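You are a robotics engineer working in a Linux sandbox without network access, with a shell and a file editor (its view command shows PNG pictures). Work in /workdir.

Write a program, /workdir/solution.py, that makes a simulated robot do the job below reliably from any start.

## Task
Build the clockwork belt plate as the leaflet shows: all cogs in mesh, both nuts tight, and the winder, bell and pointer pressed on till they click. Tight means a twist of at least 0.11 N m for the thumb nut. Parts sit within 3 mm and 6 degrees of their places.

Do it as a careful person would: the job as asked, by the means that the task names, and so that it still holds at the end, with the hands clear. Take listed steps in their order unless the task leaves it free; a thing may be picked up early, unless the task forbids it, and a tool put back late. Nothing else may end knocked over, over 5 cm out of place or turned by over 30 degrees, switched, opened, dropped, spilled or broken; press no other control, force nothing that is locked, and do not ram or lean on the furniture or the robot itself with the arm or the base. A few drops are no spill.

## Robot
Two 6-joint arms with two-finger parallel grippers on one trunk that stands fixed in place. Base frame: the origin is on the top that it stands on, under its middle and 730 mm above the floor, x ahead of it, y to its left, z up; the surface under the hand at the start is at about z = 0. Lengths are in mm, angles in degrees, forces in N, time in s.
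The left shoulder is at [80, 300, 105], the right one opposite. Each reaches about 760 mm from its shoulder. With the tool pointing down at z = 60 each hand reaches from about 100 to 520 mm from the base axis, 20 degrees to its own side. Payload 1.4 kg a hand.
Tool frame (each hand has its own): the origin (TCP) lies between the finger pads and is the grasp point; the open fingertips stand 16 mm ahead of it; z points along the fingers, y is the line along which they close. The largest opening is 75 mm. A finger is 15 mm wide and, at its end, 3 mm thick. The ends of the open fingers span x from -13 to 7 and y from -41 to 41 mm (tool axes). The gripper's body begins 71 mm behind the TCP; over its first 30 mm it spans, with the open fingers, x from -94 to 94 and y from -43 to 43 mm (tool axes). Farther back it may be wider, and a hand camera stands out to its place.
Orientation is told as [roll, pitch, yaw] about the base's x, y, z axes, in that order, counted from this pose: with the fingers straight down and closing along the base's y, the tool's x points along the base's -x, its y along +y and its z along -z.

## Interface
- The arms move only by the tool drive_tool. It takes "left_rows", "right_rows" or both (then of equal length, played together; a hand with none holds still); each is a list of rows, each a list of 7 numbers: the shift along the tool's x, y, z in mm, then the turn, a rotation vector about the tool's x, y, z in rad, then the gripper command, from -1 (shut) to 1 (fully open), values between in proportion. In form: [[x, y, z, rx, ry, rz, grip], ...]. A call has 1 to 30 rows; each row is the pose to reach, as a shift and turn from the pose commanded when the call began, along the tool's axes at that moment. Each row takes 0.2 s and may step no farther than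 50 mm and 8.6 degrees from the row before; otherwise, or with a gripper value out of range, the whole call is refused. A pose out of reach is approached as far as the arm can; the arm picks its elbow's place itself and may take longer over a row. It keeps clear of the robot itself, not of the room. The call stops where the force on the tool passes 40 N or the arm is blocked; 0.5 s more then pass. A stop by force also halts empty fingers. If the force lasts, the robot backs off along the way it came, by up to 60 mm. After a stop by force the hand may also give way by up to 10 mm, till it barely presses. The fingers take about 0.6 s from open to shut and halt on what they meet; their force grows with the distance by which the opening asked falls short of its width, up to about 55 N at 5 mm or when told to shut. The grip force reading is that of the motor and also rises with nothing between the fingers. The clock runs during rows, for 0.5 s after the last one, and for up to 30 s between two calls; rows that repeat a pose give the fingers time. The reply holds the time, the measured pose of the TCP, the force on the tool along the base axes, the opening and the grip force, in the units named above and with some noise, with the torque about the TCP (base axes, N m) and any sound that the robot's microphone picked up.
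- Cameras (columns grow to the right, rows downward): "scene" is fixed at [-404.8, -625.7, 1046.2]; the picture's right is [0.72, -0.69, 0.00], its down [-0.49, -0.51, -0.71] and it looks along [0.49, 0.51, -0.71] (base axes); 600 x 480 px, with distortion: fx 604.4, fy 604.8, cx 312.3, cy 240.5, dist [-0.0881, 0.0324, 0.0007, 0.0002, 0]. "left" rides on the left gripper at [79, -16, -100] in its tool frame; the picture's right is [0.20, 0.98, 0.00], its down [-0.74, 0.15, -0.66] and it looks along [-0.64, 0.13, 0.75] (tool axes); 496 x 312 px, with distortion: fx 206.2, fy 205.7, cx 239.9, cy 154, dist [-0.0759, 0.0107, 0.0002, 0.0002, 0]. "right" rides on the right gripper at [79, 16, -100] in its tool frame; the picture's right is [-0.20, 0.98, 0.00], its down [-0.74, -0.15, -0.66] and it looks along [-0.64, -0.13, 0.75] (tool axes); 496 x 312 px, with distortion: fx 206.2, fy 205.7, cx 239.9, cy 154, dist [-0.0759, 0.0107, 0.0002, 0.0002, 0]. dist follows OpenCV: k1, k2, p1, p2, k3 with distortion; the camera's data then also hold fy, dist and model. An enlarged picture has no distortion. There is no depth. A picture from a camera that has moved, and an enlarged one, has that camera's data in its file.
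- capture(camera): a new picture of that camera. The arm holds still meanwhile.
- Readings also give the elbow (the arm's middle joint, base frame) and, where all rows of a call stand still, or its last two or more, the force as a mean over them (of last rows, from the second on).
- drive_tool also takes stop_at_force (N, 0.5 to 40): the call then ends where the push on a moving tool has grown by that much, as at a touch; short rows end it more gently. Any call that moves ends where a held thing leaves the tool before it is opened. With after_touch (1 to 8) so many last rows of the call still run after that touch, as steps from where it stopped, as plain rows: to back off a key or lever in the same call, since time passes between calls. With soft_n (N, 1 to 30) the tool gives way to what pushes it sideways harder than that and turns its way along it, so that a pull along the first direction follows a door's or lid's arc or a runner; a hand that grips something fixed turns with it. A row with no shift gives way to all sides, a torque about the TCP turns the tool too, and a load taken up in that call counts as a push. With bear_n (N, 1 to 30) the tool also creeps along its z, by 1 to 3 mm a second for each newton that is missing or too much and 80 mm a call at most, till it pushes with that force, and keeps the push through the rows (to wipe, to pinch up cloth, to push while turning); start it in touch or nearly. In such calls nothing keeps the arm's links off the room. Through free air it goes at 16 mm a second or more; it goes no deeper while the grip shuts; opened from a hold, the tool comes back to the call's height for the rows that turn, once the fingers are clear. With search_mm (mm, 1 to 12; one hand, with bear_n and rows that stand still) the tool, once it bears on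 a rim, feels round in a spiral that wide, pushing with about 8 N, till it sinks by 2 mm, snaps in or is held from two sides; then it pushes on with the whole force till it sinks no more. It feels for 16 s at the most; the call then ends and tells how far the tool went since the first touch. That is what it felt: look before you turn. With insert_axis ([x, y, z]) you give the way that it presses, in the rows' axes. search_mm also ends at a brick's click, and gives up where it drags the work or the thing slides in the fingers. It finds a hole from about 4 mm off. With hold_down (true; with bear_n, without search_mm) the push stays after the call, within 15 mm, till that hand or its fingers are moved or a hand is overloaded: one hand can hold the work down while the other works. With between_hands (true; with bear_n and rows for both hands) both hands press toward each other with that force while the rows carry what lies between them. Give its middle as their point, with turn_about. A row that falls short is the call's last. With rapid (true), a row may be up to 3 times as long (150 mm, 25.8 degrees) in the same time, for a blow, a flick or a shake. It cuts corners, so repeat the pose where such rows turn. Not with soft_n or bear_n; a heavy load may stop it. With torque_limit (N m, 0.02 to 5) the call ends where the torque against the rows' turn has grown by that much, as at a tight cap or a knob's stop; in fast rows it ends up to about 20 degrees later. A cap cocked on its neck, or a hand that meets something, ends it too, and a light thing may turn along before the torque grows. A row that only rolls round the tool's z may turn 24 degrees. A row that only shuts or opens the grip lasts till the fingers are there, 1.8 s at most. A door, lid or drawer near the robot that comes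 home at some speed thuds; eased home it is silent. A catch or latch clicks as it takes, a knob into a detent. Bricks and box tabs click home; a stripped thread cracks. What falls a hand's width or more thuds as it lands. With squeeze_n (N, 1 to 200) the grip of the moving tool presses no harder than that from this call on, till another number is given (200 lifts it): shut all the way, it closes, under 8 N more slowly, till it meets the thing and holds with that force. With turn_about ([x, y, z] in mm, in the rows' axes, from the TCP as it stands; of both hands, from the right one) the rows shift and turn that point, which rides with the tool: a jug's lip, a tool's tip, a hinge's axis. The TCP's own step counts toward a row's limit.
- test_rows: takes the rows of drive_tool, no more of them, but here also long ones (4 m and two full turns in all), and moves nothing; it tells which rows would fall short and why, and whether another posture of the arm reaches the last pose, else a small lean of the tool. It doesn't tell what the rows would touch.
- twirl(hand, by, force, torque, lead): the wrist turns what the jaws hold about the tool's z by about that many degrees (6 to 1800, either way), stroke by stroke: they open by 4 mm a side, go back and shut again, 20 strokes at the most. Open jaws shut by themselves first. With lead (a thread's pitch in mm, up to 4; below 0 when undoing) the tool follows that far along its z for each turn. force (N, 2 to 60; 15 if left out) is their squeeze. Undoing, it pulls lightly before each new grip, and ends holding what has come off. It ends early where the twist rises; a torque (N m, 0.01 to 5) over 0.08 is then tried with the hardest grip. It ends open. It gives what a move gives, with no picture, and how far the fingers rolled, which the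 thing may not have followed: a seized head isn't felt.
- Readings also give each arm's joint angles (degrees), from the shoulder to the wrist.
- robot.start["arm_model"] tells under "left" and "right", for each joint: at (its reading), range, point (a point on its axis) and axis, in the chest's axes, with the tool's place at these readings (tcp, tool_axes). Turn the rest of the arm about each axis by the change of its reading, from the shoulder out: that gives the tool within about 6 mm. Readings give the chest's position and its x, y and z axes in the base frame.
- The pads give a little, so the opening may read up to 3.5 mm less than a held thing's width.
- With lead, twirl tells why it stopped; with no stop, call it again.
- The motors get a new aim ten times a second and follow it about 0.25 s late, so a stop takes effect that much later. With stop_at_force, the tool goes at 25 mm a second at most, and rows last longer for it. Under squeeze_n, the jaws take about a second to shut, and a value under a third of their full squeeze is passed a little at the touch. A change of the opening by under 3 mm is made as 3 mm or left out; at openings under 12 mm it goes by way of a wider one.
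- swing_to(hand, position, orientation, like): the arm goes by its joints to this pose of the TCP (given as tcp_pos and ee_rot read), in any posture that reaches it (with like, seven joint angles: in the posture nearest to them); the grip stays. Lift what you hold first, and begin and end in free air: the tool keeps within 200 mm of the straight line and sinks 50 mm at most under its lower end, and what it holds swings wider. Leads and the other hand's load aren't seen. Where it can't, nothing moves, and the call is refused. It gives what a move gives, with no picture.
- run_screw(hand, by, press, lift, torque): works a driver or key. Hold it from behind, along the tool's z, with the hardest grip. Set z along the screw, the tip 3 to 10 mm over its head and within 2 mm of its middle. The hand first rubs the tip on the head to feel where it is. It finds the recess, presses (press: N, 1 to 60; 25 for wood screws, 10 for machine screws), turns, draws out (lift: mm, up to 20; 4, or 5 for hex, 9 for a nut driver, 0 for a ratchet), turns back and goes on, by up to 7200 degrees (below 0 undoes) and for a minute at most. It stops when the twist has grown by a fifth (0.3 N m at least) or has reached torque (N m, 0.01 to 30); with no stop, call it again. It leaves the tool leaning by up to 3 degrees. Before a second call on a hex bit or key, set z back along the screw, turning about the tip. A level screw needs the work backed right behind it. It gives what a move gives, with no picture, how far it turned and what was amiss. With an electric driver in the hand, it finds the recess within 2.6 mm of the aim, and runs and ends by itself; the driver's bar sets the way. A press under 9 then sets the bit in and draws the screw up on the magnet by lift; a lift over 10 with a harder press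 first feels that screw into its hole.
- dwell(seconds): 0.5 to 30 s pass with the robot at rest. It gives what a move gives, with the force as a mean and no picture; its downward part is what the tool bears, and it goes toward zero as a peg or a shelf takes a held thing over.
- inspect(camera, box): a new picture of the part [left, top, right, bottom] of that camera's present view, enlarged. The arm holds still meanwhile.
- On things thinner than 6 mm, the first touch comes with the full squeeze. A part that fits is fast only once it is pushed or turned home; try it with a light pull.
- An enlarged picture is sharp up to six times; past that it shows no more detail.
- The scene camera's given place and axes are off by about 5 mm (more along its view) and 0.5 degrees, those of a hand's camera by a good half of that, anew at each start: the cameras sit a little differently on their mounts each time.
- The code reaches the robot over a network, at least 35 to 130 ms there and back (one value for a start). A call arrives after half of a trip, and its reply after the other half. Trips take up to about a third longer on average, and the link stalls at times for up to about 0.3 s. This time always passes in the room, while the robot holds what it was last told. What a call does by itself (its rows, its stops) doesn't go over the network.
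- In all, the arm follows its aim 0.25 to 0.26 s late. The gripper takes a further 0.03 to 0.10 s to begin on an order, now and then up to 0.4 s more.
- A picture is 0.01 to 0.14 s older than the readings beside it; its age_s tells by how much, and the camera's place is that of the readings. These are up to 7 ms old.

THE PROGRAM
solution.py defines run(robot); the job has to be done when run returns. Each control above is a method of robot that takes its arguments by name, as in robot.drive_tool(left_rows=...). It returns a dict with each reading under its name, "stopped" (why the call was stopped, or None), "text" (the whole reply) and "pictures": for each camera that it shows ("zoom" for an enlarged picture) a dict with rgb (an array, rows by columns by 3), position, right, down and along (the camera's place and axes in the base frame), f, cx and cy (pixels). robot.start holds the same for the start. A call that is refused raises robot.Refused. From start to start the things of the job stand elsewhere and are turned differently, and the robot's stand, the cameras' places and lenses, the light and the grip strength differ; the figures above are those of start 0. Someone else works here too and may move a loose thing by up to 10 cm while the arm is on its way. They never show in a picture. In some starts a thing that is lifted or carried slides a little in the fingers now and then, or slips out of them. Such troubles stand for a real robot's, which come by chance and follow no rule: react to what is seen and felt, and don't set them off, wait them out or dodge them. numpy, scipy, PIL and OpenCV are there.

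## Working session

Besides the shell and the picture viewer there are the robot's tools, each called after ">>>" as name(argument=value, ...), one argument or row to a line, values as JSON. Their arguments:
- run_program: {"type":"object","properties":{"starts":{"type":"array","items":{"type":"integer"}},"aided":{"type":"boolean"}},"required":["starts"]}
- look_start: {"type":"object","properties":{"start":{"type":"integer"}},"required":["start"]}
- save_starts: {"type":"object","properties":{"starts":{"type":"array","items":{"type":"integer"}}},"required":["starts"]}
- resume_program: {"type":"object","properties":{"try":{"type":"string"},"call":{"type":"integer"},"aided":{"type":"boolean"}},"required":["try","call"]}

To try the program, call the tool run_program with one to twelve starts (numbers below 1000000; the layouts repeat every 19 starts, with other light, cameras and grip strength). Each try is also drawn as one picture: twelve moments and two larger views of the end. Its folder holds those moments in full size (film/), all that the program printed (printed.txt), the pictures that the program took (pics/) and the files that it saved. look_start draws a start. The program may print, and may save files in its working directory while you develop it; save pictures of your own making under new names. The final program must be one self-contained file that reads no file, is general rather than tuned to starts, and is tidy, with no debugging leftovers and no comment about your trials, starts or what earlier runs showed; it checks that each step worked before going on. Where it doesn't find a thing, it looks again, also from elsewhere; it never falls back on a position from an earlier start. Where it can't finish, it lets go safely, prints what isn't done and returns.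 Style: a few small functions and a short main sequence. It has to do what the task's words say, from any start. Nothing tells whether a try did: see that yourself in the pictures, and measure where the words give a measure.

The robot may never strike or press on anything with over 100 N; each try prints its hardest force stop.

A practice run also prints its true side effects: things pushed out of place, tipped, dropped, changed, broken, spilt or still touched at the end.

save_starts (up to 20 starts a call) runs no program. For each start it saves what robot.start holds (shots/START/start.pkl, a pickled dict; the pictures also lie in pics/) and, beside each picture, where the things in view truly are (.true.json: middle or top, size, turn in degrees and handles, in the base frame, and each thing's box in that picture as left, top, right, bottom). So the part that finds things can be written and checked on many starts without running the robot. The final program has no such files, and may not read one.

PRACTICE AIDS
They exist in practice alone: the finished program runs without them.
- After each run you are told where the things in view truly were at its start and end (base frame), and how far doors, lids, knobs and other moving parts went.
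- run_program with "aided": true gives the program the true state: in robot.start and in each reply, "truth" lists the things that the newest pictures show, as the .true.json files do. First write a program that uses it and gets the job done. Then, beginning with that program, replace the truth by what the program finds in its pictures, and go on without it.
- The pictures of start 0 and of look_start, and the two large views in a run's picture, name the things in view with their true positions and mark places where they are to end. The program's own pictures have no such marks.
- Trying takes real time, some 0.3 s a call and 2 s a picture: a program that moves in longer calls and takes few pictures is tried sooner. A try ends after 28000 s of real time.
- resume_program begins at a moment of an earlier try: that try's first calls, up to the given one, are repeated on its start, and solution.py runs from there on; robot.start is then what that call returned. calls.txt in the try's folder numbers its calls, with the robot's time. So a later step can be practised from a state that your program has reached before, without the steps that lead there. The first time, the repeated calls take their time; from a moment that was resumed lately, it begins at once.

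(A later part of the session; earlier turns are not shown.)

```bash
cd /workdir; cat src/h_plan.py src/i_skill.py
```

```text
# ---------------------------------------------------------------- planning

SIGHT = unit(FINGERTIP - [79, 0, -100])  # from the hand's camera to the fingertips
SPARE = 6.0  # between each open finger and the part that it comes down to
LYING_LEANS = 0, 15, 30, 45, 51, 57, 60, 63, 66, 72, 80, 90, 102, 115, 130, 138, 160  # from a part's axis
TIP_CORNERS = np.array([(-5, 0, 16), (7, 0, 16.0)])


@functools.cache
def hand_points(opening):
    """Points on the fingers, the gripper's body and the camera, in the tool's frame."""
    points = []
    for z in 16, 12, 8, 4, 0, -5, -11, -16, -22, -30, -40, -55, -70:
        back, thickness = finger_at(z)
        points += [(x, side * (opening / 2 + y), z) for x in np.linspace(back, 7, 3 + int((7 - back) / (7 - z / 5)))
                   for y in (0, thickness) for side in (1, -1)]
    points += itertools.product((-94, -50, -10, 30), (-45, 0, 45), (-71, -110, -170))
    points += itertools.product((64, 94), (-30, -15, 0, 15, 30), (-86, -100, -114))
    return np.array(points, float)


def clearance(bench, columns, pose, opening):
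    """The room that the hand has to spare at this pose, at most 6 mm; below 0 it may touch something."""
    local = hand_points(round(opening))
    points, lever = apply(pose, local), norm(local[:, [0, 2]] - [0, 16], axis=1)
    floor = points[:, 2] - 0.035 * np.maximum(lever - 8, 0)
    if (floor < ground(bench, points, 2)).any():
        return -1.0
    near = columns[norm(columns[:, :2] - pose[:2, 3], axis=1) < 200 + columns[:, 2]]
    gaps = norm(points[:, None, :2] - near[:, :2], axis=2) - near[:, 2] - 1.5 - 0.03 * lever[:, None]
    return np.where(floor[:, None] > near[:, 3] + 0.6, 6, gaps).min(initial=6)


def effort(bench, arm, columns, pose, rise, opening):
    """How awkward it is to come down to this pose from that much higher; infinite if it can't be done."""
    q = arm.joints_for(pose)
    room = slack(q)
    room = min(room, slack(arm.joints_for(shift(z=rise) @ pose))) if room > 3 else room
    spare = clearance(bench, columns, pose, opening) if room > 3 else -1
    if spare < 0:
        return math.inf
    grazing = max(0, math.degrees(math.acos(-pose[2, :3] @ SIGHT)) - 34)  # a flat view tells depth badly
    posture = 0.04 * abs(q[5]) + 0.05 * abs(q[4] - 90) + 0.25 * max(0, 55 - q[2])
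    return posture + max(0, 8 - room) + 1.5 * (6 - spare) + (grazing / 14) ** 2


@functools.cache
def hand_at(height, yaw, lean):
    """The tool's pose in a part's frame, with its lower fingertip corner at that height."""
    pose = turn(Z, yaw) @ turn(Y, -lean) @ DOWN @ shift(z=-11)
    return shift(z=height - apply(pose, TIP_CORNERS)[:, 2].min()) @ pose


def astride(bench, grasp, point, width):
    """The tool, turned like this, with its fingertips as far down past a point as the ground lets them; or None."""
    up = unit(grasp[2, :3] * [1, 0, 1])
    grasp = at(grasp, point) @ shift(-1 + 5.5 * np.clip(up[0] / 0.3, -1, 1), 0, -16)
    tips = apply(grasp, corners([-5, -width / 2 - SPARE - 3, 16], [7, width / 2 + SPARE + 3, 16]))
    depth = min(7, (tips[:, 2] - ground(bench, tips) - 0.1).min() / (grasp[2, :3] @ up))
    return grasp @ shift(*-depth * up) if depth > 1.8 else None


def grasps(bench, part, pose):
    """Ways to hold a part that is at this pose, as (cost, the tool's pose, the width held)."""
    lying = part.lying_holds and (tilt(pose) > 35 or part.kind == "bar" and pose[2, 3] < BAR_STAND - 5)
    leans = (0,) if part.kind == "nut" and part.on_pin else (0, 8, 16, 24, 32, -8, -16)
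    if lying:
        leans = sorted({side * lean for lean in LYING_LEANS for side in (1, -1)})
    chance = np.random.default_rng(part.setbacks)
    for hold in part.lying_holds if lying else [part.hold]:
        for yaw, lean in itertools.product(hold.yaws, leans):
            grasp, cost = pose @ hand_at(hold.height, yaw, lean), 0.1 * abs(lean) + 6 * (part.kind == "nut" and lean != 0)
            if grasp[2, 2] > -0.68 or lying and abs(grasp[2, 1]) > 0.45:
                continue
            if lying:
                grasp, cost = astride(bench, grasp, apply(pose, hold.height * Z), hold.width), 10 * abs(grasp[2, 1])
            if grasp is not None:  # after a setback other ways come first
                yield cost + chance.uniform(0, min(6, 3 * part.setbacks)), grasp, hold.width


def cheapest(options):
    return min(options, key=lambda option: option[0])


class Errand:
    """A part that is to be taken to any one of some poses, coming down to it from that much higher."""

    def __init__(self, bench, part, targets, rise):
        self.bench, self.part, self.targets, self.rise = bench, part, targets, rise
        self.columns, self.known, self.planned = bench.columns(part), {}, targets[0]

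    def choices(self, grip):
        """The targets, each with a cost of its own."""
        return [(0, target) for target in self.targets]

    def target(self, arm, grip, width):
        """The easiest target for the part if it is held like this: (effort, pose)."""
        key = arm.hand, width, *grip.round(2).flat
            self.known[key] = cheapest(
                (cost + effort(self.bench, arm, self.columns, target @ inv(grip), self.rise, width + 7), target)
                for cost, target in self.choices(grip))

    def destination(self, arm):
        """The target that suits the part as it is held now, or else the one that was planned."""
        cost, target = self.target(arm, arm.grip, arm.width)
        return target if cost < math.inf else self.planned

    def grasp(self, arm, pose):
        """The easiest way to take the part from this pose: (effort in all, the tool's pose, the width held)."""
        options = [(cost + effort(self.bench, arm, self.columns, grasp, 22, width + 2 * SPARE), grasp, width)
                   for cost, grasp, width in grasps(self.bench, self.part, pose)]
        best = math.inf, None, None
        for cost, grasp, width in sorted(options, key=lambda option: option[0])[:60]:
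            if cost < best[0]:
                cost += self.target(arm, inv(grasp) @ pose, width)[0]
                best = cheapest([best, (cost, grasp, width)])
        return best

    def best_arm(self, pose):
        """The arm for which it is easiest: (effort, arm)."""
        return cheapest((self.grasp(arm, pose)[0] + 4 * arm.parked + 3 * min(arm.stops, 3), arm)
                        for arm in self.bench.arms)


class Righting(Errand):
    """A fallen part that is to be set down at a place, as nearly upright as the hand can turn it."""

    def choices(self, grip):
        poses = [self.part.set_down(turn(Z, yaw) @ turn(Y, lean) @ DOWN @ at(grip, 0))
                 for yaw in range(0, 360, 20) for lean in (-45, -30, 0, 30, 45)]
        least = min(map(tilt, poses))
        return [(0.5 * tilt(pose), shift(*self.targets[0][:3, 3]) @ pose) for pose in poses if tilt(pose) < least + 50]


def mounting(bench, part):
    """The errand of putting a part on its pin; the winder is turned its way only once it is there."""
    yaws = {"bar": [0], "pointer": [-90]}.get(part.kind, range(0, 360, 15))
    return Errand(bench, part, [bench.plate @ part.home(yaw) for yaw in yaws], part.drop + 7 + RISE)


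def free_places(bench, part):
    """For each free spot on the board, the nearest to the robot first, the poses in which a part may lie there."""
    columns, posture = bench.columns(part), ON_ITS_SIDE if part.kind == "winder" else np.eye(4)
    spots = [apply(bench.board, spot) + BOARD_TOP * Z for spot in grid([-85, -330], [130, 330], 30)]
    spots = [spot for spot in spots
             if (norm(columns[:, :2] - spot[:2], axis=1) - columns[:, 2]).min() > part.radius + 14
             and (ground(bench, spot + circle(part.radius + 12, 0)[:, :3]) == BOARD_TOP).all()]
    return [[shift(*spot) @ turn(Z, yaw) @ posture for yaw in range(0, 360, 15)]
            for spot in sorted(spots, key=lambda spot: norm((spot - [270, 0, 0]) * [1, 0.5, 0]))[:30]]


def relays(bench, part):
    """Ways to bring a part to a place from which one of the arms can mount it: (effort, arm, errand)."""
    onward = mounting(bench, part)
    for targets in free_places(bench, part):
        targets = targets[::2] if part.period == 360 else targets
        costs = [onward.best_arm(target)[0] for target in (targets if part.period == 360 else targets[:1])]
        if min(costs) < math.inf:
            errand = Errand(bench, part, [target for target, cost in zip(targets, itertools.cycle(costs))
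                                          if cost < min(costs) + 4], 22)
            cost, arm = errand.best_arm(part.pose)
            yield cost + min(costs), arm, errand


def rightings(bench, part):
    """The same for a part that has fallen over, and that may have to be turned more than once."""
    for targets in free_places(bench, part)[::3] if part.strayed and tilt(part.pose) > 25 else ():
        errand = Righting(bench, part, targets, 22)
        yield *errand.best_arm(part.pose), errand


def plan_relay(bench, part):
    """An arm and an errand that bring a part closer to being mounted."""
    for ways in relays, rightings:
        options = list(itertools.islice((way for way in ways(bench, part) if way[0] < math.inf), 4))
        if options:
            return cheapest(options)[1:]
    bench.missed.append((part.name, part.pose[:3, 3]))
    part.pose = None
    raise Trouble(f"there is no way to bring the {part.name} within reach")
# ---------------------------------------------------------------- looking closely

def outline_points(part, pose, margin=4.0):
    points = part.shape.edges[:, :3]
    return apply(pose, (points[::5, None] + corners([-margin] * 3, [margin] * 3) * 0.6).reshape(-1, 3))


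def look_round(bench, spot):
    """Takes a hand's camera to one look down at a spot after the other, the easiest first; yields the arm."""
    columns, options = bench.columns(None), []
    for arm, yaw in itertools.product(bench.arms, (0, 55, -55, 100, -100)):
        x, y, _ = spot - arm_base(arm.hand)
        q = arm.raised(shift(*spot[:2]) @ turn(Z, math.degrees(math.atan2(y, x)) + yaw) @ DOWN)
        cost = effort(bench, arm, columns, arm.pose_at(q), 0, 75) + 0.01 * math.hypot(x, y) + 4 * arm.parked
        options.append((cost, q, arm))
    for cost, q, arm in sorted(options, key=lambda option: option[0]):
        if cost < math.inf:
            take_over(bench, arm)
            arm.opening = 75.0
            arm.travel(q)
            yield arm


def cover_known(bench, arm, view, part):
    """Takes the fingers and the known things out of the search for a part; one that has strayed may be on the plate."""
    for side in 1, -1:
        cover(view, arm.pose, np.array([(x, side * (37.5 + y), z) for z, back, thickness in FINGER
                                        for x in (back, 7) for y in (0, thickness)]))
    if not part.strayed:
        cover(view, bench.plate, bench.landmarks().edges)
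    for other in bench.parts:
        if other.on_pin and (other.kind, other.radius) == (part.kind, part.radius):
            cover(view, bench.plate @ other.home(other.yaw), other.shape.edges)
        elif not other.on_pin and other.pose is not None and view.grain(other.pose[:3, 3]) > 0.1:
            cover(view, other.pose, other.shape.edges)


def sweep(bench, part):
    """Looks for a part with the hands' cameras, first where it was last or where the scene camera sees worst."""
    last = [spot * [1, 1, 0] for name, spot in bench.missed if name == part.name][:1]
    spots = last + [apply(bench.board, spot) for spot in grid(*SEARCH_AREA, 135)]
    for spot in sorted(spots, key=lambda spot: norm(spot - (last[0] if last else arm_base("left")))):
        for arm in itertools.islice(look_round(bench, spot), 1):
            view = arm.look(spot + corners([-130, -130, 0], [130, 130, 30]), 0.5)
            cover_known(bench, arm, view, part)
            search(bench, view, [other for other in bench.parts if other.pose is None and not other.on_pin],
                   [spot + near for near in grid([-130, -130], [130, 130], 90)])
        if part.pose is not None:
            return


def sight_loose(bench, arm, part):
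    """Looks closely at a loose part and notes its pose; gives by how much the arm sees it too high."""
    view, finds = arm.look(outline_points(part, part.pose, 20), 0.3), []
    for candidate in part, *twins(part, bench.parts):
        pose, share = find_part(view, candidate, bench, [centre(part, part.pose)], 22, [3, 3, 6, 2, 2, 10])
        if share > SURE and abs(afloat(bench, candidate, pose)) < 15:
            finds.append((share - 0.02 * abs(afloat(bench, candidate, pose)), candidate, pose))
    _, found, pose = max(finds, key=lambda find: find[0], default=(0, None, None))
    if found is not part:
        bench.missed.append((part.name, part.pose[:3, 3]))
        part.pose = None
        if found:
            part.pose, found.pose = found.pose, pose
        raise Trouble(f"the {part.name} is not where it was")
    if part.radius < 30:
        pose = refine(arm.look(outline_points(part, pose), 0.15), part.shape, pose, [2, 2, 2, 2, 2, 5])
    pose = levelled(pose, pose[2, 3]) if tilt(pose) < 5 else pose
    error = afloat(bench, part, pose)
    bench.note(part, shift(z=-error) @ pose)
    print("  loose", pose[:3, 3], error)
    return error


def sight_held(arm, part, felt=False):
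    """Sees anew how a part sits in the hand; its distance from the camera stays if that has been felt."""
    expected = arm.pose @ arm.grip
    view = arm.look(outline_points(part, expected), 0.3 if part.kind == "bar" else max(0.12, part.radius / 120))
    guesses = [at(turn(arm.pose[:3, 1], pitch) @ expected, expected[:3, 3]) for pitch in (-9, 0, 9)]
    pose, share = find_near(view, part, guesses, 8, (3, 3, 3, 4, 4, 15), part.kind in ("cog", "bar"))
    if share < SURE - 0.1:
        raise Trouble(f"the {part.name} is not seen in the hand")
    ray = unit(expected[:3, 3] - view.eye)
    arm.grip = inv(arm.pose) @ shift(*felt * ray * (ray @ (expected - pose)[:3, 3])) @ pose


def sight_on_pin(bench, arm, part):
    """Looks at a part on its pin and notes its pose; gives by how much the arm sees it too high."""
    view, plate = sight_plate(bench, arm)
    bench.plate, home = levelled(plate), plate @ part.home(part.yaw)
    screen(view, bench.landmarks(part), plate)
    guesses = [shift(z=height) @ home for height in np.arange(0, part.drop, 4)]
    pose, share = find_near(view, part, guesses, 3, (0.7, 0.7, 3, 1, 1, 15), part.period > 0)
    height, miss = onto_pin(view.eye, part, pose, home)
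    print("  check", share, height, miss, tilt(inv(home) @ pose), heading(inv(plate) @ pose))
    if share < SURE - 0.1 or miss > 2.2 or height < -4:
        raise Trouble(f"the {part.name} is not seen on its pin")
    part.yaw = heading(inv(plate) @ pose)
    part.pose = levelled(plate @ part.home(part.yaw), part.seat + height)
    return home[2, 3] - part.seat


def confirm(bench, part, arms=()):
    """Looks whether a part is home, from where these arms stand and then from other sides; or takes it for lost."""
    for arm in itertools.chain(arms, itertools.islice(look_round(bench, part.pose[:3, 3]), 3)):
        with contextlib.suppress(Trouble):
            sight_on_pin(bench, arm, part)
            part.fitted = part.pose[2, 3] < part.seat + (4 if part.kind in CAPS else 3) and not part.needs_force
            return
    part.fitted = part.fast
    if not part.fitted and not bench.plate_lost:
        part.pose, part.yaw, part.strayed = None, None, True


# ---------------------------------------------------------------- picking and putting

def close_on(arm, width, pose):
    """Shuts the fingers on a part that is at this pose."""
    grip = inv(arm.pose) @ pose
    arm.set_opening(0)
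    if abs(arm.width + 1.5 - width) > 3.5:
        arm.set_opening(width + 2 * SPARE)
        raise Trouble("the fingers missed the part")
    grip[1, 3] = 0
    arm.grip = grip


def grab(bench, arm, errand, sight):
    """Looks at the errand's part from just over it and takes it; gives by how much the arm sees it too high."""
    take_over(bench, arm)
    part = errand.part
    for attempt in range(4):
        _, grasp, width = errand.grasp(arm, part.pose)
        if grasp is None:
            raise Trouble(f"there is no way to take the {part.name}")
        hover = arm.raised(grasp, grasp[2, 3] + 35)
        if attempt == 3 or attempt and abs(hover - arm.q).max() < 17:
            break
        arm.opening = 75.0
        arm.travel(hover)
        error = sight(bench, arm, part)
    arm.opening = width + 2 * SPARE
    arm.approach(shift(z=error) @ grasp, tolerance=1.2)
    errand.planned = errand.target(arm, inv(grasp) @ part.pose, width)[1]
    close_on(arm, width, shift(z=error) @ part.pose)
    return error


def pick(bench, arm, errand):
    grab(bench, arm, errand, sight_loose)
    arm.source, errand.part.pose = arm.pose, None
    arm.lift(20)
    sight_held(arm, errand.part)


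def let_go(arm, height=25):
    arm.set_opening(arm.width + 8.5)
    arm.grip = None
    arm.lift(height)


def put_down(arm, part, goal):
    """Sets the held part down with the tool at this pose."""
    arm.travel(arm.joints_for(shift(z=20) @ goal))
    arm.slide(shift(z=-6) @ goal)
    part.pose = goal @ arm.grip
    let_go(arm)


def fetch(bench, part):
    """Takes a part in a way that suits its pin, by way of another place if need be; gives the arm and the yaw."""
    for _ in range(4):
        errand = mounting(bench, part)
        cost, arm = errand.best_arm(part.pose)
        print(part.name, part.pose[:3, 3], arm.hand, cost)
        if cost < 29:
            pick(bench, arm, errand)
            return arm, heading(inv(bench.plate) @ errand.destination(arm))
        arm, errand = plan_relay(bench, part)
        pick(bench, arm, errand)
        put_down(arm, part, errand.destination(arm) @ inv(arm.grip))
    raise Trouble(f"the {part.name} stays out of reach")
```

```bash
cd /workdir; cat src/g_bench.py; sed -n 335,372p runs/032_start106/log.txt | cut -c1-220
```

```text
# ---------------------------------------------------------------- the bench

SEARCH_AREA = np.array([-290, -400]), np.array([235, 400])  # round the plate


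class Bench:
    """The arms, the plate and the parts, as far as they are known."""

    def __init__(self, robot):
        self.robot, self.parts = robot, leaflet()
        self.scene = camera_pose(robot.start["pictures"]["scene"])
        self.plate = self.board = None  # the board's things are told from the plate's first pose
        self.plate_lost = True
        self.missed = []  # (name, spot) for each part that a close look did not find
        self.arms = [Arm(robot, hand) for hand in SIDE]

    def note(self, part, pose):
        """Notes where a loose part is; whatever else was noted there was a mistake."""
        for other in self.parts:
            if other.pose is not None and not other.on_pin and norm((other.pose - pose)[:2, 3]) < 12:
                other.pose = None
        part.pose = pose

    def landmarks(self, without=None):
        """The plate's shape with the parts that are on it; of a cog only the hub, as it may turn."""
        shape = plate_shape()
        for part in self.parts:
            if part.fitted:
                edges = part.shape.edges
                edges = edges[norm(edges[:, :2], axis=1) < 8.1] if part.kind == "cog" else edges
                shape += Shape([edges], part.solids).placed(part.home(part.yaw))
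            elif part.on_pin and part is not without:
                shape += Shape([], [(*solid[:4], False) for solid in part.solids]).placed(part.home(part.yaw))
        return shape

    def columns(self, without):
        """Upright cylinders (x, y, radius, top) round everything but one part."""
        rows = [(*apply(self.board, np.array([x, y, 0]))[:2], radius, top) for x, y, radius, top in FIXTURES]
        bodies = plate_shape().placed(self.plate).bodies
        for part in self.parts:
            pose = self.plate @ part.home(part.yaw) if part.on_pin else part.pose
            if part is not without and pose is not None:
                bodies += Shape([], part.solids).placed(pose).bodies
        for frame, r0, r1, height, _ in bodies:
            middle, level, radius = apply(frame, height / 2 * Z), abs(frame[2, 2]), max(r0, r1)
            slant = math.sqrt(max(0, 1 - level ** 2))
            rows.append((*middle[:2], radius + slant * height / 2, middle[2] + level * height / 2 + slant * radius))
        return np.array(rows)


def scene_view(bench, frame, low, high, zoom):
    return photograph(bench.robot, "scene", bench.scene, apply(frame, corners([*low, 0], [*high, 50])), zoom)


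def first_plate(bench):
    """The plate's pose, by the scene camera, whose own pose is set right by it, or else by a hand's camera."""
    shape, doubt, area = plate_shape(), [10, 10, 10, 0.5, 0.5, 3], ([160, -440], [460, 440])
    guesses, yaws = [shift(*spot) for spot in grid([220, -330], [400, 330], 95)], range(-12, 13, 2)
    seen = levelled(find_plate(scene_view(bench, np.eye(4), *area, 3), shape, guesses, 50, yaws, doubt)[0])
    seen, share = find_plate(scene_view(bench, seen, [-80, -130], [80, 130], 5), shape, [seen], 30, [-2, 0, 2], doubt)
    if share > SURE - 0.15:
        bench.scene = levelled(seen) @ inv(seen) @ bench.scene
        return levelled(seen)
    for arm, y in itertools.product(bench.arms, (230, 80)):
        arm.travel(arm.raised(shift(280, y * SIDE[arm.hand], 170) @ DOWN))
        view = arm.look(corners([*area[0], 0], [*area[1], 0]), 0.5)
        arm.park()
        seen, share = regain_plate(view, shape, find_plate(view, shape, guesses, 50, yaws, doubt)[0])
        if share > SURE - 0.1:
            return levelled(along_sight(view.eye, seen, -seen[2, 3]))
    raise Trouble("the plate is not found")


def follow_plate(bench, view, shape):
    """Finds the plate anew if it has been moved."""
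    doubt = [10, 10, 0.5, 0.1, 0.1, 3]
    if find_plate(view, shape, [bench.plate], 10, [-2, 0, 2], doubt)[1] < SURE - 0.15:
        guesses = [bench.plate @ shift(*spot) for spot in grid([-130, -130], [130, 130], 90)]
        seen, share = find_plate(view, shape, guesses, 50, range(-30, 31, 2), doubt)
        if share > SURE - 0.1:
            bench.plate = levelled(seen)
    bench.plate_lost = False


def survey(bench):
    """Finds the plate and the loose parts with the scene camera, the arms swung aside."""
    for arm in bench.arms:
        arm.park()
    if bench.plate is None:
        bench.plate = bench.board = first_plate(bench)
    view, shape = scene_view(bench, bench.board, *SEARCH_AREA, 5), bench.landmarks()
    follow_plate(bench, view, shape)
    cover(view, bench.plate, shape.edges)
    search(bench, view, [part for part in bench.parts if not (part.on_pin or part.strayed)],
           [apply(bench.board, spot) for spot in grid(*SEARCH_AREA, 90)])


def twins(part, parts):
    """A double cog looks much like the single one of its size."""
    return [other for other in parts
            if other is not part and not other.on_pin and other.kind == "cog" == part.kind and other.radius == part.radius]


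def search(bench, view, parts, spots):
    """Looks for the parts in a view, those with most edges first, and notes where they are."""
    waiting, doubt = sorted(parts, key=lambda part: -len(part.shape.edges)), [3, 3, 1, 3, 3, 10]
    while waiting:
        part = waiting.pop(0)
        pose, share = (None, 0) if part.pose is None else find_part(view, part, bench, [centre(part, part.pose)], 12, doubt)
        if share < SURE + 0.1:
            pose, share = find_part(view, part, bench, spots, 48, doubt)
        if share < SURE:
            continue
        options = [(share, part, pose)]
        for twin in twins(part, waiting):
            twin_pose, twin_share = find_part(view, twin, bench, [centre(part, pose)], 14, doubt)
            options.append((twin_share, twin, twin_pose))
        _, found, pose = max(options, key=lambda option: option[0])
        cover(view, pose, found.shape.edges)
        if sum(name == found.name and norm(spot - pose[:3, 3]) < 12 for name, spot in bench.missed) > 1:
            waiting.insert(0, part)
            continue
        bench.note(found, pose)
        if found is not part:
            waiting[waiting.index(found)] = part


def screen(view, shape, pose):
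    """Tells a view what a thing at this pose hides."""
    solid = shape.placed(inv(view.pose) @ pose)
    view.screens.append(lambda points: solid.hides(points, np.zeros(3)))


def sight_plate(bench, arm, held=None):
    """A view by the hand's camera and the plate's pose in it."""
    shape = bench.landmarks(held)
    view = arm.look(apply(bench.plate, shape.edges[:, :3]), 0.33)
    if held:
        screen(view, Shape([], held.solids), arm.pose @ arm.grip)
    pose, share = find_plate(view, shape, [bench.plate], 7, [0], [3, 3, 3, 0.5, 0.5, 0.7])
    if share < SURE - 0.05:
        pose, share = clearest(view, shape, [pose, regain_plate(view, shape, bench.plate)[0]])
    bench.plate_lost = share < SURE - 0.2
    if bench.plate_lost:
        raise Trouble("the plate is not seen")
    return view, pose


def sight_fingers(arm):
    shape = finger_outline(arm.width)
    view = arm.look(apply(arm.pose, shape.edges[:, :3]), 0.18)
    view.screens.clear()
    (_, pose), = match_poses(view, facing(view, apply(arm.pose, FINGERTIP)), 9, shape, [arm.pose], 0.4)
    pose = refine(view, shape, pose, [4, 4, 4, 0.2, 0.2, 0.2], (1.6, 1, 0.6, 0.4, 0.3))
    if agreement(view, shape, pose).mean() > SURE:
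        arm.finger_sightings.append(apply(inv(view.pose) @ pose, FINGERTIP))


def calibrate(bench, arm):
    """Looks at the plate and at the fingers from several postures, to learn the arm's errors."""
    offset = (bench.plate[:3, 3] + [15, 0, 0] - arm_base(arm.hand)) * [1, 1, 0]
    bearing = math.degrees(math.atan2(offset[1], offset[0]))
    spot = shift(*arm_base(arm.hand)[:2], CRUISE - 10) @ turn(Z, bearing) @ shift(min(norm(offset), 430))
    arm.opening = 56.0
    for x, y, yaw, lean in (-30, 0, 0, 8), (0, -20, 50, 5), (0, 20, -50, 5), (10, 0, 15, 30), (-60, 0, -15, 0):
        q = arm.raised(spot @ shift(x, y) @ turn(Y, -lean) @ turn(Z, yaw) @ DOWN, 0)
        arm.move([q]) if arm.plate_sightings else arm.travel(q)
        with contextlib.suppress(Trouble):
            view, seen = sight_plate(bench, arm)
            if agreement(view, bench.landmarks(), seen).mean() > SURE - 0.05:
                arm.plate_sightings.append((arm.q, bench.plate @ inv(seen) @ view.pose))
        if len(arm.finger_sightings) < 3:
            sight_fingers(arm)
        arm.fit_errors()
    if len(arm.plate_sightings) < 3:
        arm.plate_sightings.clear()
        raise Trouble(f"the {arm.hand} camera does not find the plate")
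    bench.plate_lost = False


def take_over(bench, arm):
    """Clears the bench for this arm."""
    for other in bench.arms:
        if other is not arm:
            other.park()
    if not arm.plate_sightings:
        calibrate(bench, arm)
   gap [[-0.   -1.09 -1.84]] [-0.05  0.04  0.38 -0.22  0.12 -0.17] [  51.8    24.95   84.97   66.79   90.05 -101.71]
  stroke -101.67542805665572 108.74585854174889 696.934989490285 0.04
    v128_plate 0.56 [314.27  44.48  -0.22  -0.22   0.06   0.1 ] 666
   gap [[-1.03  0.06  0.62]] [ 0.2   0.01 -0.14  0.23  0.13  0.5 ] [  51.74   24.89   85.08   66.73   90.05 -101.68]
  stroke -101.2129388706942 109.05274888309323 486.6693017364976 0.07
    v129_plate 0.55 [313.37  43.63  -0.15  -0.34   0.1    0.05] 653
   gap [[ 0.72 -1.18 -1.42]] [-0.34  0.12  0.08 -0.02 -0.3  -0.3 ] [  51.78   24.63   85.42   66.65   90.05 -101.67]
  stroke -101.86862724189723 108.4970402362448 276.30363425835554 0.03
    v130_plate 0.56 [314.08  42.55   0.25  -0.47   0.08  -0.17] 675
   gap [[0.73 0.88 1.89]] [ 0.02 -0.06 -0.32  0.1   0.03  0.12] [  51.63   24.51   85.46   66.73   90.05 -101.7 ]
  stroke -101.40940113981138 108.65454993109034 66.2396831874538 0.06
    v131_plate 0.57 [314.15  42.61   0.06  -0.39   0.17  -0.35] 662
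   gap [[0.95 0.53 0.92]] [-0.01 -0.06 -0.09 -0.07  0.13 -0.28] [  51.63   24.51   85.54   66.65   90.05 -101.63]
  stroke -101.41140946408395 109.63677529334926 -144.8085015699794 0.05
    v132_plate 0.55 [313.48  41.46   0.11  -0.51   0.19  -0.54] 656
   gap [[-0.64  0.13  1.62]] [ 0.15 -0.06 -0.26  0.33  0.11  0.36] [  51.62   24.19   85.95   66.55   90.05 -101.62]
  twist 0.24 [ 0.46 -1.1   0.72 -0.89  0.82  2.14] 113.03382464732327
  twist 0.28 [ 0.41 -1.18  0.89 -0.93  0.77  3.89] 115.48175991824306
  twist 0.15 [ 0.53 -1.3   1.05 -0.65  0.67  7.31] 116.28922201549314
  twist 0.18 [ 0.63 -1.16  0.73  0.2   0.64 11.09] 116.77407493748446
  twist 0.14 [ 0.85 -1.38  1.03  0.35  0.62 15.1 ] 117.050058915711
  twist 0.14 [ 1.04 -1.36  0.96  0.88  0.45 19.09] 117.39116038084055
  twist 0.11 [ 1.26 -1.54  1.22  1.08  0.3  23.31] 117.51699938751874
  twist 0.06 [ 1.54 -1.64  1.28  1.38  0.15 27.59] 117.61748769099331
  stroke -101.22870700378513 117.61748769099331 -363.65469626475783 0.06
Setback: row 1 steps farther than a row can; nothing moved.
Setback: row 1 steps farther than a row can; nothing moved.
Setback: row 1 steps farther than a row can; nothing moved.
Setback: row 1 steps farther than a row can; nothing moved.
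Setback: row 1 steps farther than a row can; nothing moved.
Setback: row 1 steps farther than a row can; nothing moved.
Setback: row 1 steps farther than a row can; nothing moved.
Setback: row 1 steps farther than a row can; nothing moved.
Setback: row 1 steps farther than a row can; nothing moved.
Setback: row 1 steps farther than a row can; nothing moved.
Setback: row 1 steps farther than a row can; nothing moved.
Setback: row 1 steps farther than a row can; nothing moved.
FAILED thumb nut y", line 67, in call
```

```bash
cd /workdir; tail -18 runs/032_start106/calls.txt | cut -c1-250; sed -n 420,462p runs/032_start110/log.txt | cut -c1-200
```

```text
574 948.0 s drive_tool
575 949.2 s drive_tool
576 952.2 s drive_tool
577 952.5 s inspect
578 952.6 s inspect
579 955.4 s drive_tool
580 956.5 s drive_tool
581 957.5 s drive_tool
582 964.1 s drive_tool
583 965.3 s drive_tool
584 966.5 s drive_tool
585 967.7 s drive_tool
586 968.9 s drive_tool
587 970.1 s drive_tool
588 971.3 s drive_tool
589 972.5 s drive_tool
590 973.7 s drive_tool
591 974.9 s drive_tool
   gap [[2.38 0.98 1.4 ]] [-0.14  0.12 -0.55  0.01 -0.02 -0.3 ] [46.68 32.36 73.78 72.55 89.26 48.14]
  press 8 0.5568840336023655 [ 2.68 -0.76] 0.05400304918392252 [-1.4, -0.5, 1.1]
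  press 14 -0.23353693769671224 [ 2.58 -0.83] 0.054496539033566244 [0.5, 1.0, 10.4]
  press 18 -0.9239290164923517 [ 2.5  -1.13] 0.0528099960125264 [0.0, 1.5, 14.2]
  press 22 -1.6109326655600498 [ 2.5 -1.1] 0.15328101324911783 [0.2, 2.0, 17.8]
    ! 692 drive_tool None ['heard: snap']
  press 26 -3.1040325358140564 [ 1.73 -1.01] 0.1516207645910104 [-0.6, 1.4, 20.4]
    v155_plate 0.70 [313.39 -51.38   0.32   0.52   0.37  -2.42] 922
    v156_pin_butterfly_winder 0.66 [ 0.04  0.15  0.88 -0.14 -1.32  0.54]
  check 0.66195863 0.3704983922504204 0.21519288960337396 1.3245794833020295 0.5978117196299311
== step 13 silver bell: call 699, 3628 s, sim 1141
silver bell [436.29 165.69   9.45] left 7.999524702238256
    v157_loose_silver_bell 0.90 (array([434.39, 167.22,   7.06]), 0.9)
  loose [434.42 167.24   6.94] -2.056352756607411
   gap [[ 2.2  -3.82  8.53]] [ 0.29 -0.19 -1.71  1.49 -0.12  0.54] [19.65 23.91 96.09 43.44 91.38  2.94]
   gap [[ 1.22 -1.54  6.77]] [ 0.11 -0.44 -0.92  0.96 -0.05  0.09] [19.65 23.91 96.09 43.44 91.38  2.94]
   gap [[ 0.84 -2.05  4.16]] [ 0.15 -0.23 -0.62  0.55 -0.12  0.22] [19.65 23.91 96.09 43.44 91.38  2.94]
   gap [[ 0.38 -1.72  4.37]] [ 0.12 -0.17 -0.77  0.84 -0.2   0.01] [19.65 23.91 96.09 43.44 91.38  2.94]
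Setback: the fingers missed the part.
silver bell [434.42 167.24   9.  ] left 5.017353007711901
    v158_loose_silver_bell 0.88 (array([439.28, 167.27,   6.85]), 0.5)
  loose [439.22 167.3    6.97] -2.0315079743259625
   gap [[-1.99 -0.37  1.85]] [ 0.15 -0.51  0.32  0.17  0.02 -0.01] [ 19.16  24.92  94.56  44.16  87.13 -11.96]
   gap [[-0.27 -0.61  3.52]] [ 0.12 -0.55  0.01  0.18  0.13  0.27] [ 19.16  24.92  94.56  44.16  87.13 -11.96]
   gap [[ 1.44 -1.02  3.17]] [ 0.08 -0.24 -0.35  0.15  0.04  0.05] [ 19.16  24.92  94.56  44.16  87.13 -11.96]
   gap [[ 0.07 -0.82  1.6 ]] [ 0.04 -0.3   0.1  -0.07 -0.23 -0.29] [ 19.16  24.92  94.56  44.16  87.13 -11.96]
Setback: the fingers missed the part.
silver bell [439.22 167.3    9.  ] left 6.361684404268372
    v159_loose_silver_bell 0.87 (array([442.34, 163.6 ,   6.82]), 1.0)
  loose [442.28 163.64   6.87] -2.134317230188608
   gap [[1.25 1.79 2.49]] [-0.33 -0.41  0.06 -0.05 -0.07  0.03] [19.75 25.74 93.38 44.32 91.41  3.05]
   gap [[2.31 0.62 3.14]] [-0.18 -0.05 -0.64  0.4   0.04  0.08] [19.75 25.74 93.38 44.32 91.41  3.05]
   gap [[0.77 0.95 1.67]] [-0.16 -0.2  -0.07  0.08 -0.05 -0.18] [19.75 25.74 93.38 44.32 91.41  3.05]
   gap [[-1.59 -0.79  2.54]] [ 0.19 -0.69  0.46 -0.06  0.06  0.15] [19.75 25.74 93.38 44.32 91.41  3.05]
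Setback: the fingers missed the part.
silver bell [442.28 163.64   9.  ] left 6.2933000541084425
    v160_loose_silver_bell 0.76 (array([446.47, 159.88,   6.87]), 1.0)
  loose [445.94 160.18   6.74] -2.2561822991308764
   gap [[ 0.93 -2.2   2.86]] [ 0.14 -0.27 -0.23  0.04 -0.17  0.22] [20.48 27.7  90.21 48.37 99.3  32.91]
   gap [[-0.56 -0.85  1.87]] [ 0.19 -0.29  0.02  0.11  0.08 -0.16] [20.48 27.7  90.21 48.37 99.3  32.91]
   gap [[-0.27 -0.67  1.98]] [ 0.17 -0.46  0.27 -0.16  0.15 -0.02] [20.48 27.7  90.21 48.37 99.3  32.91]
Setback: the fingers missed the part.
silver bell [445.94 160.18   9.  ] left 6.544367388192244
```

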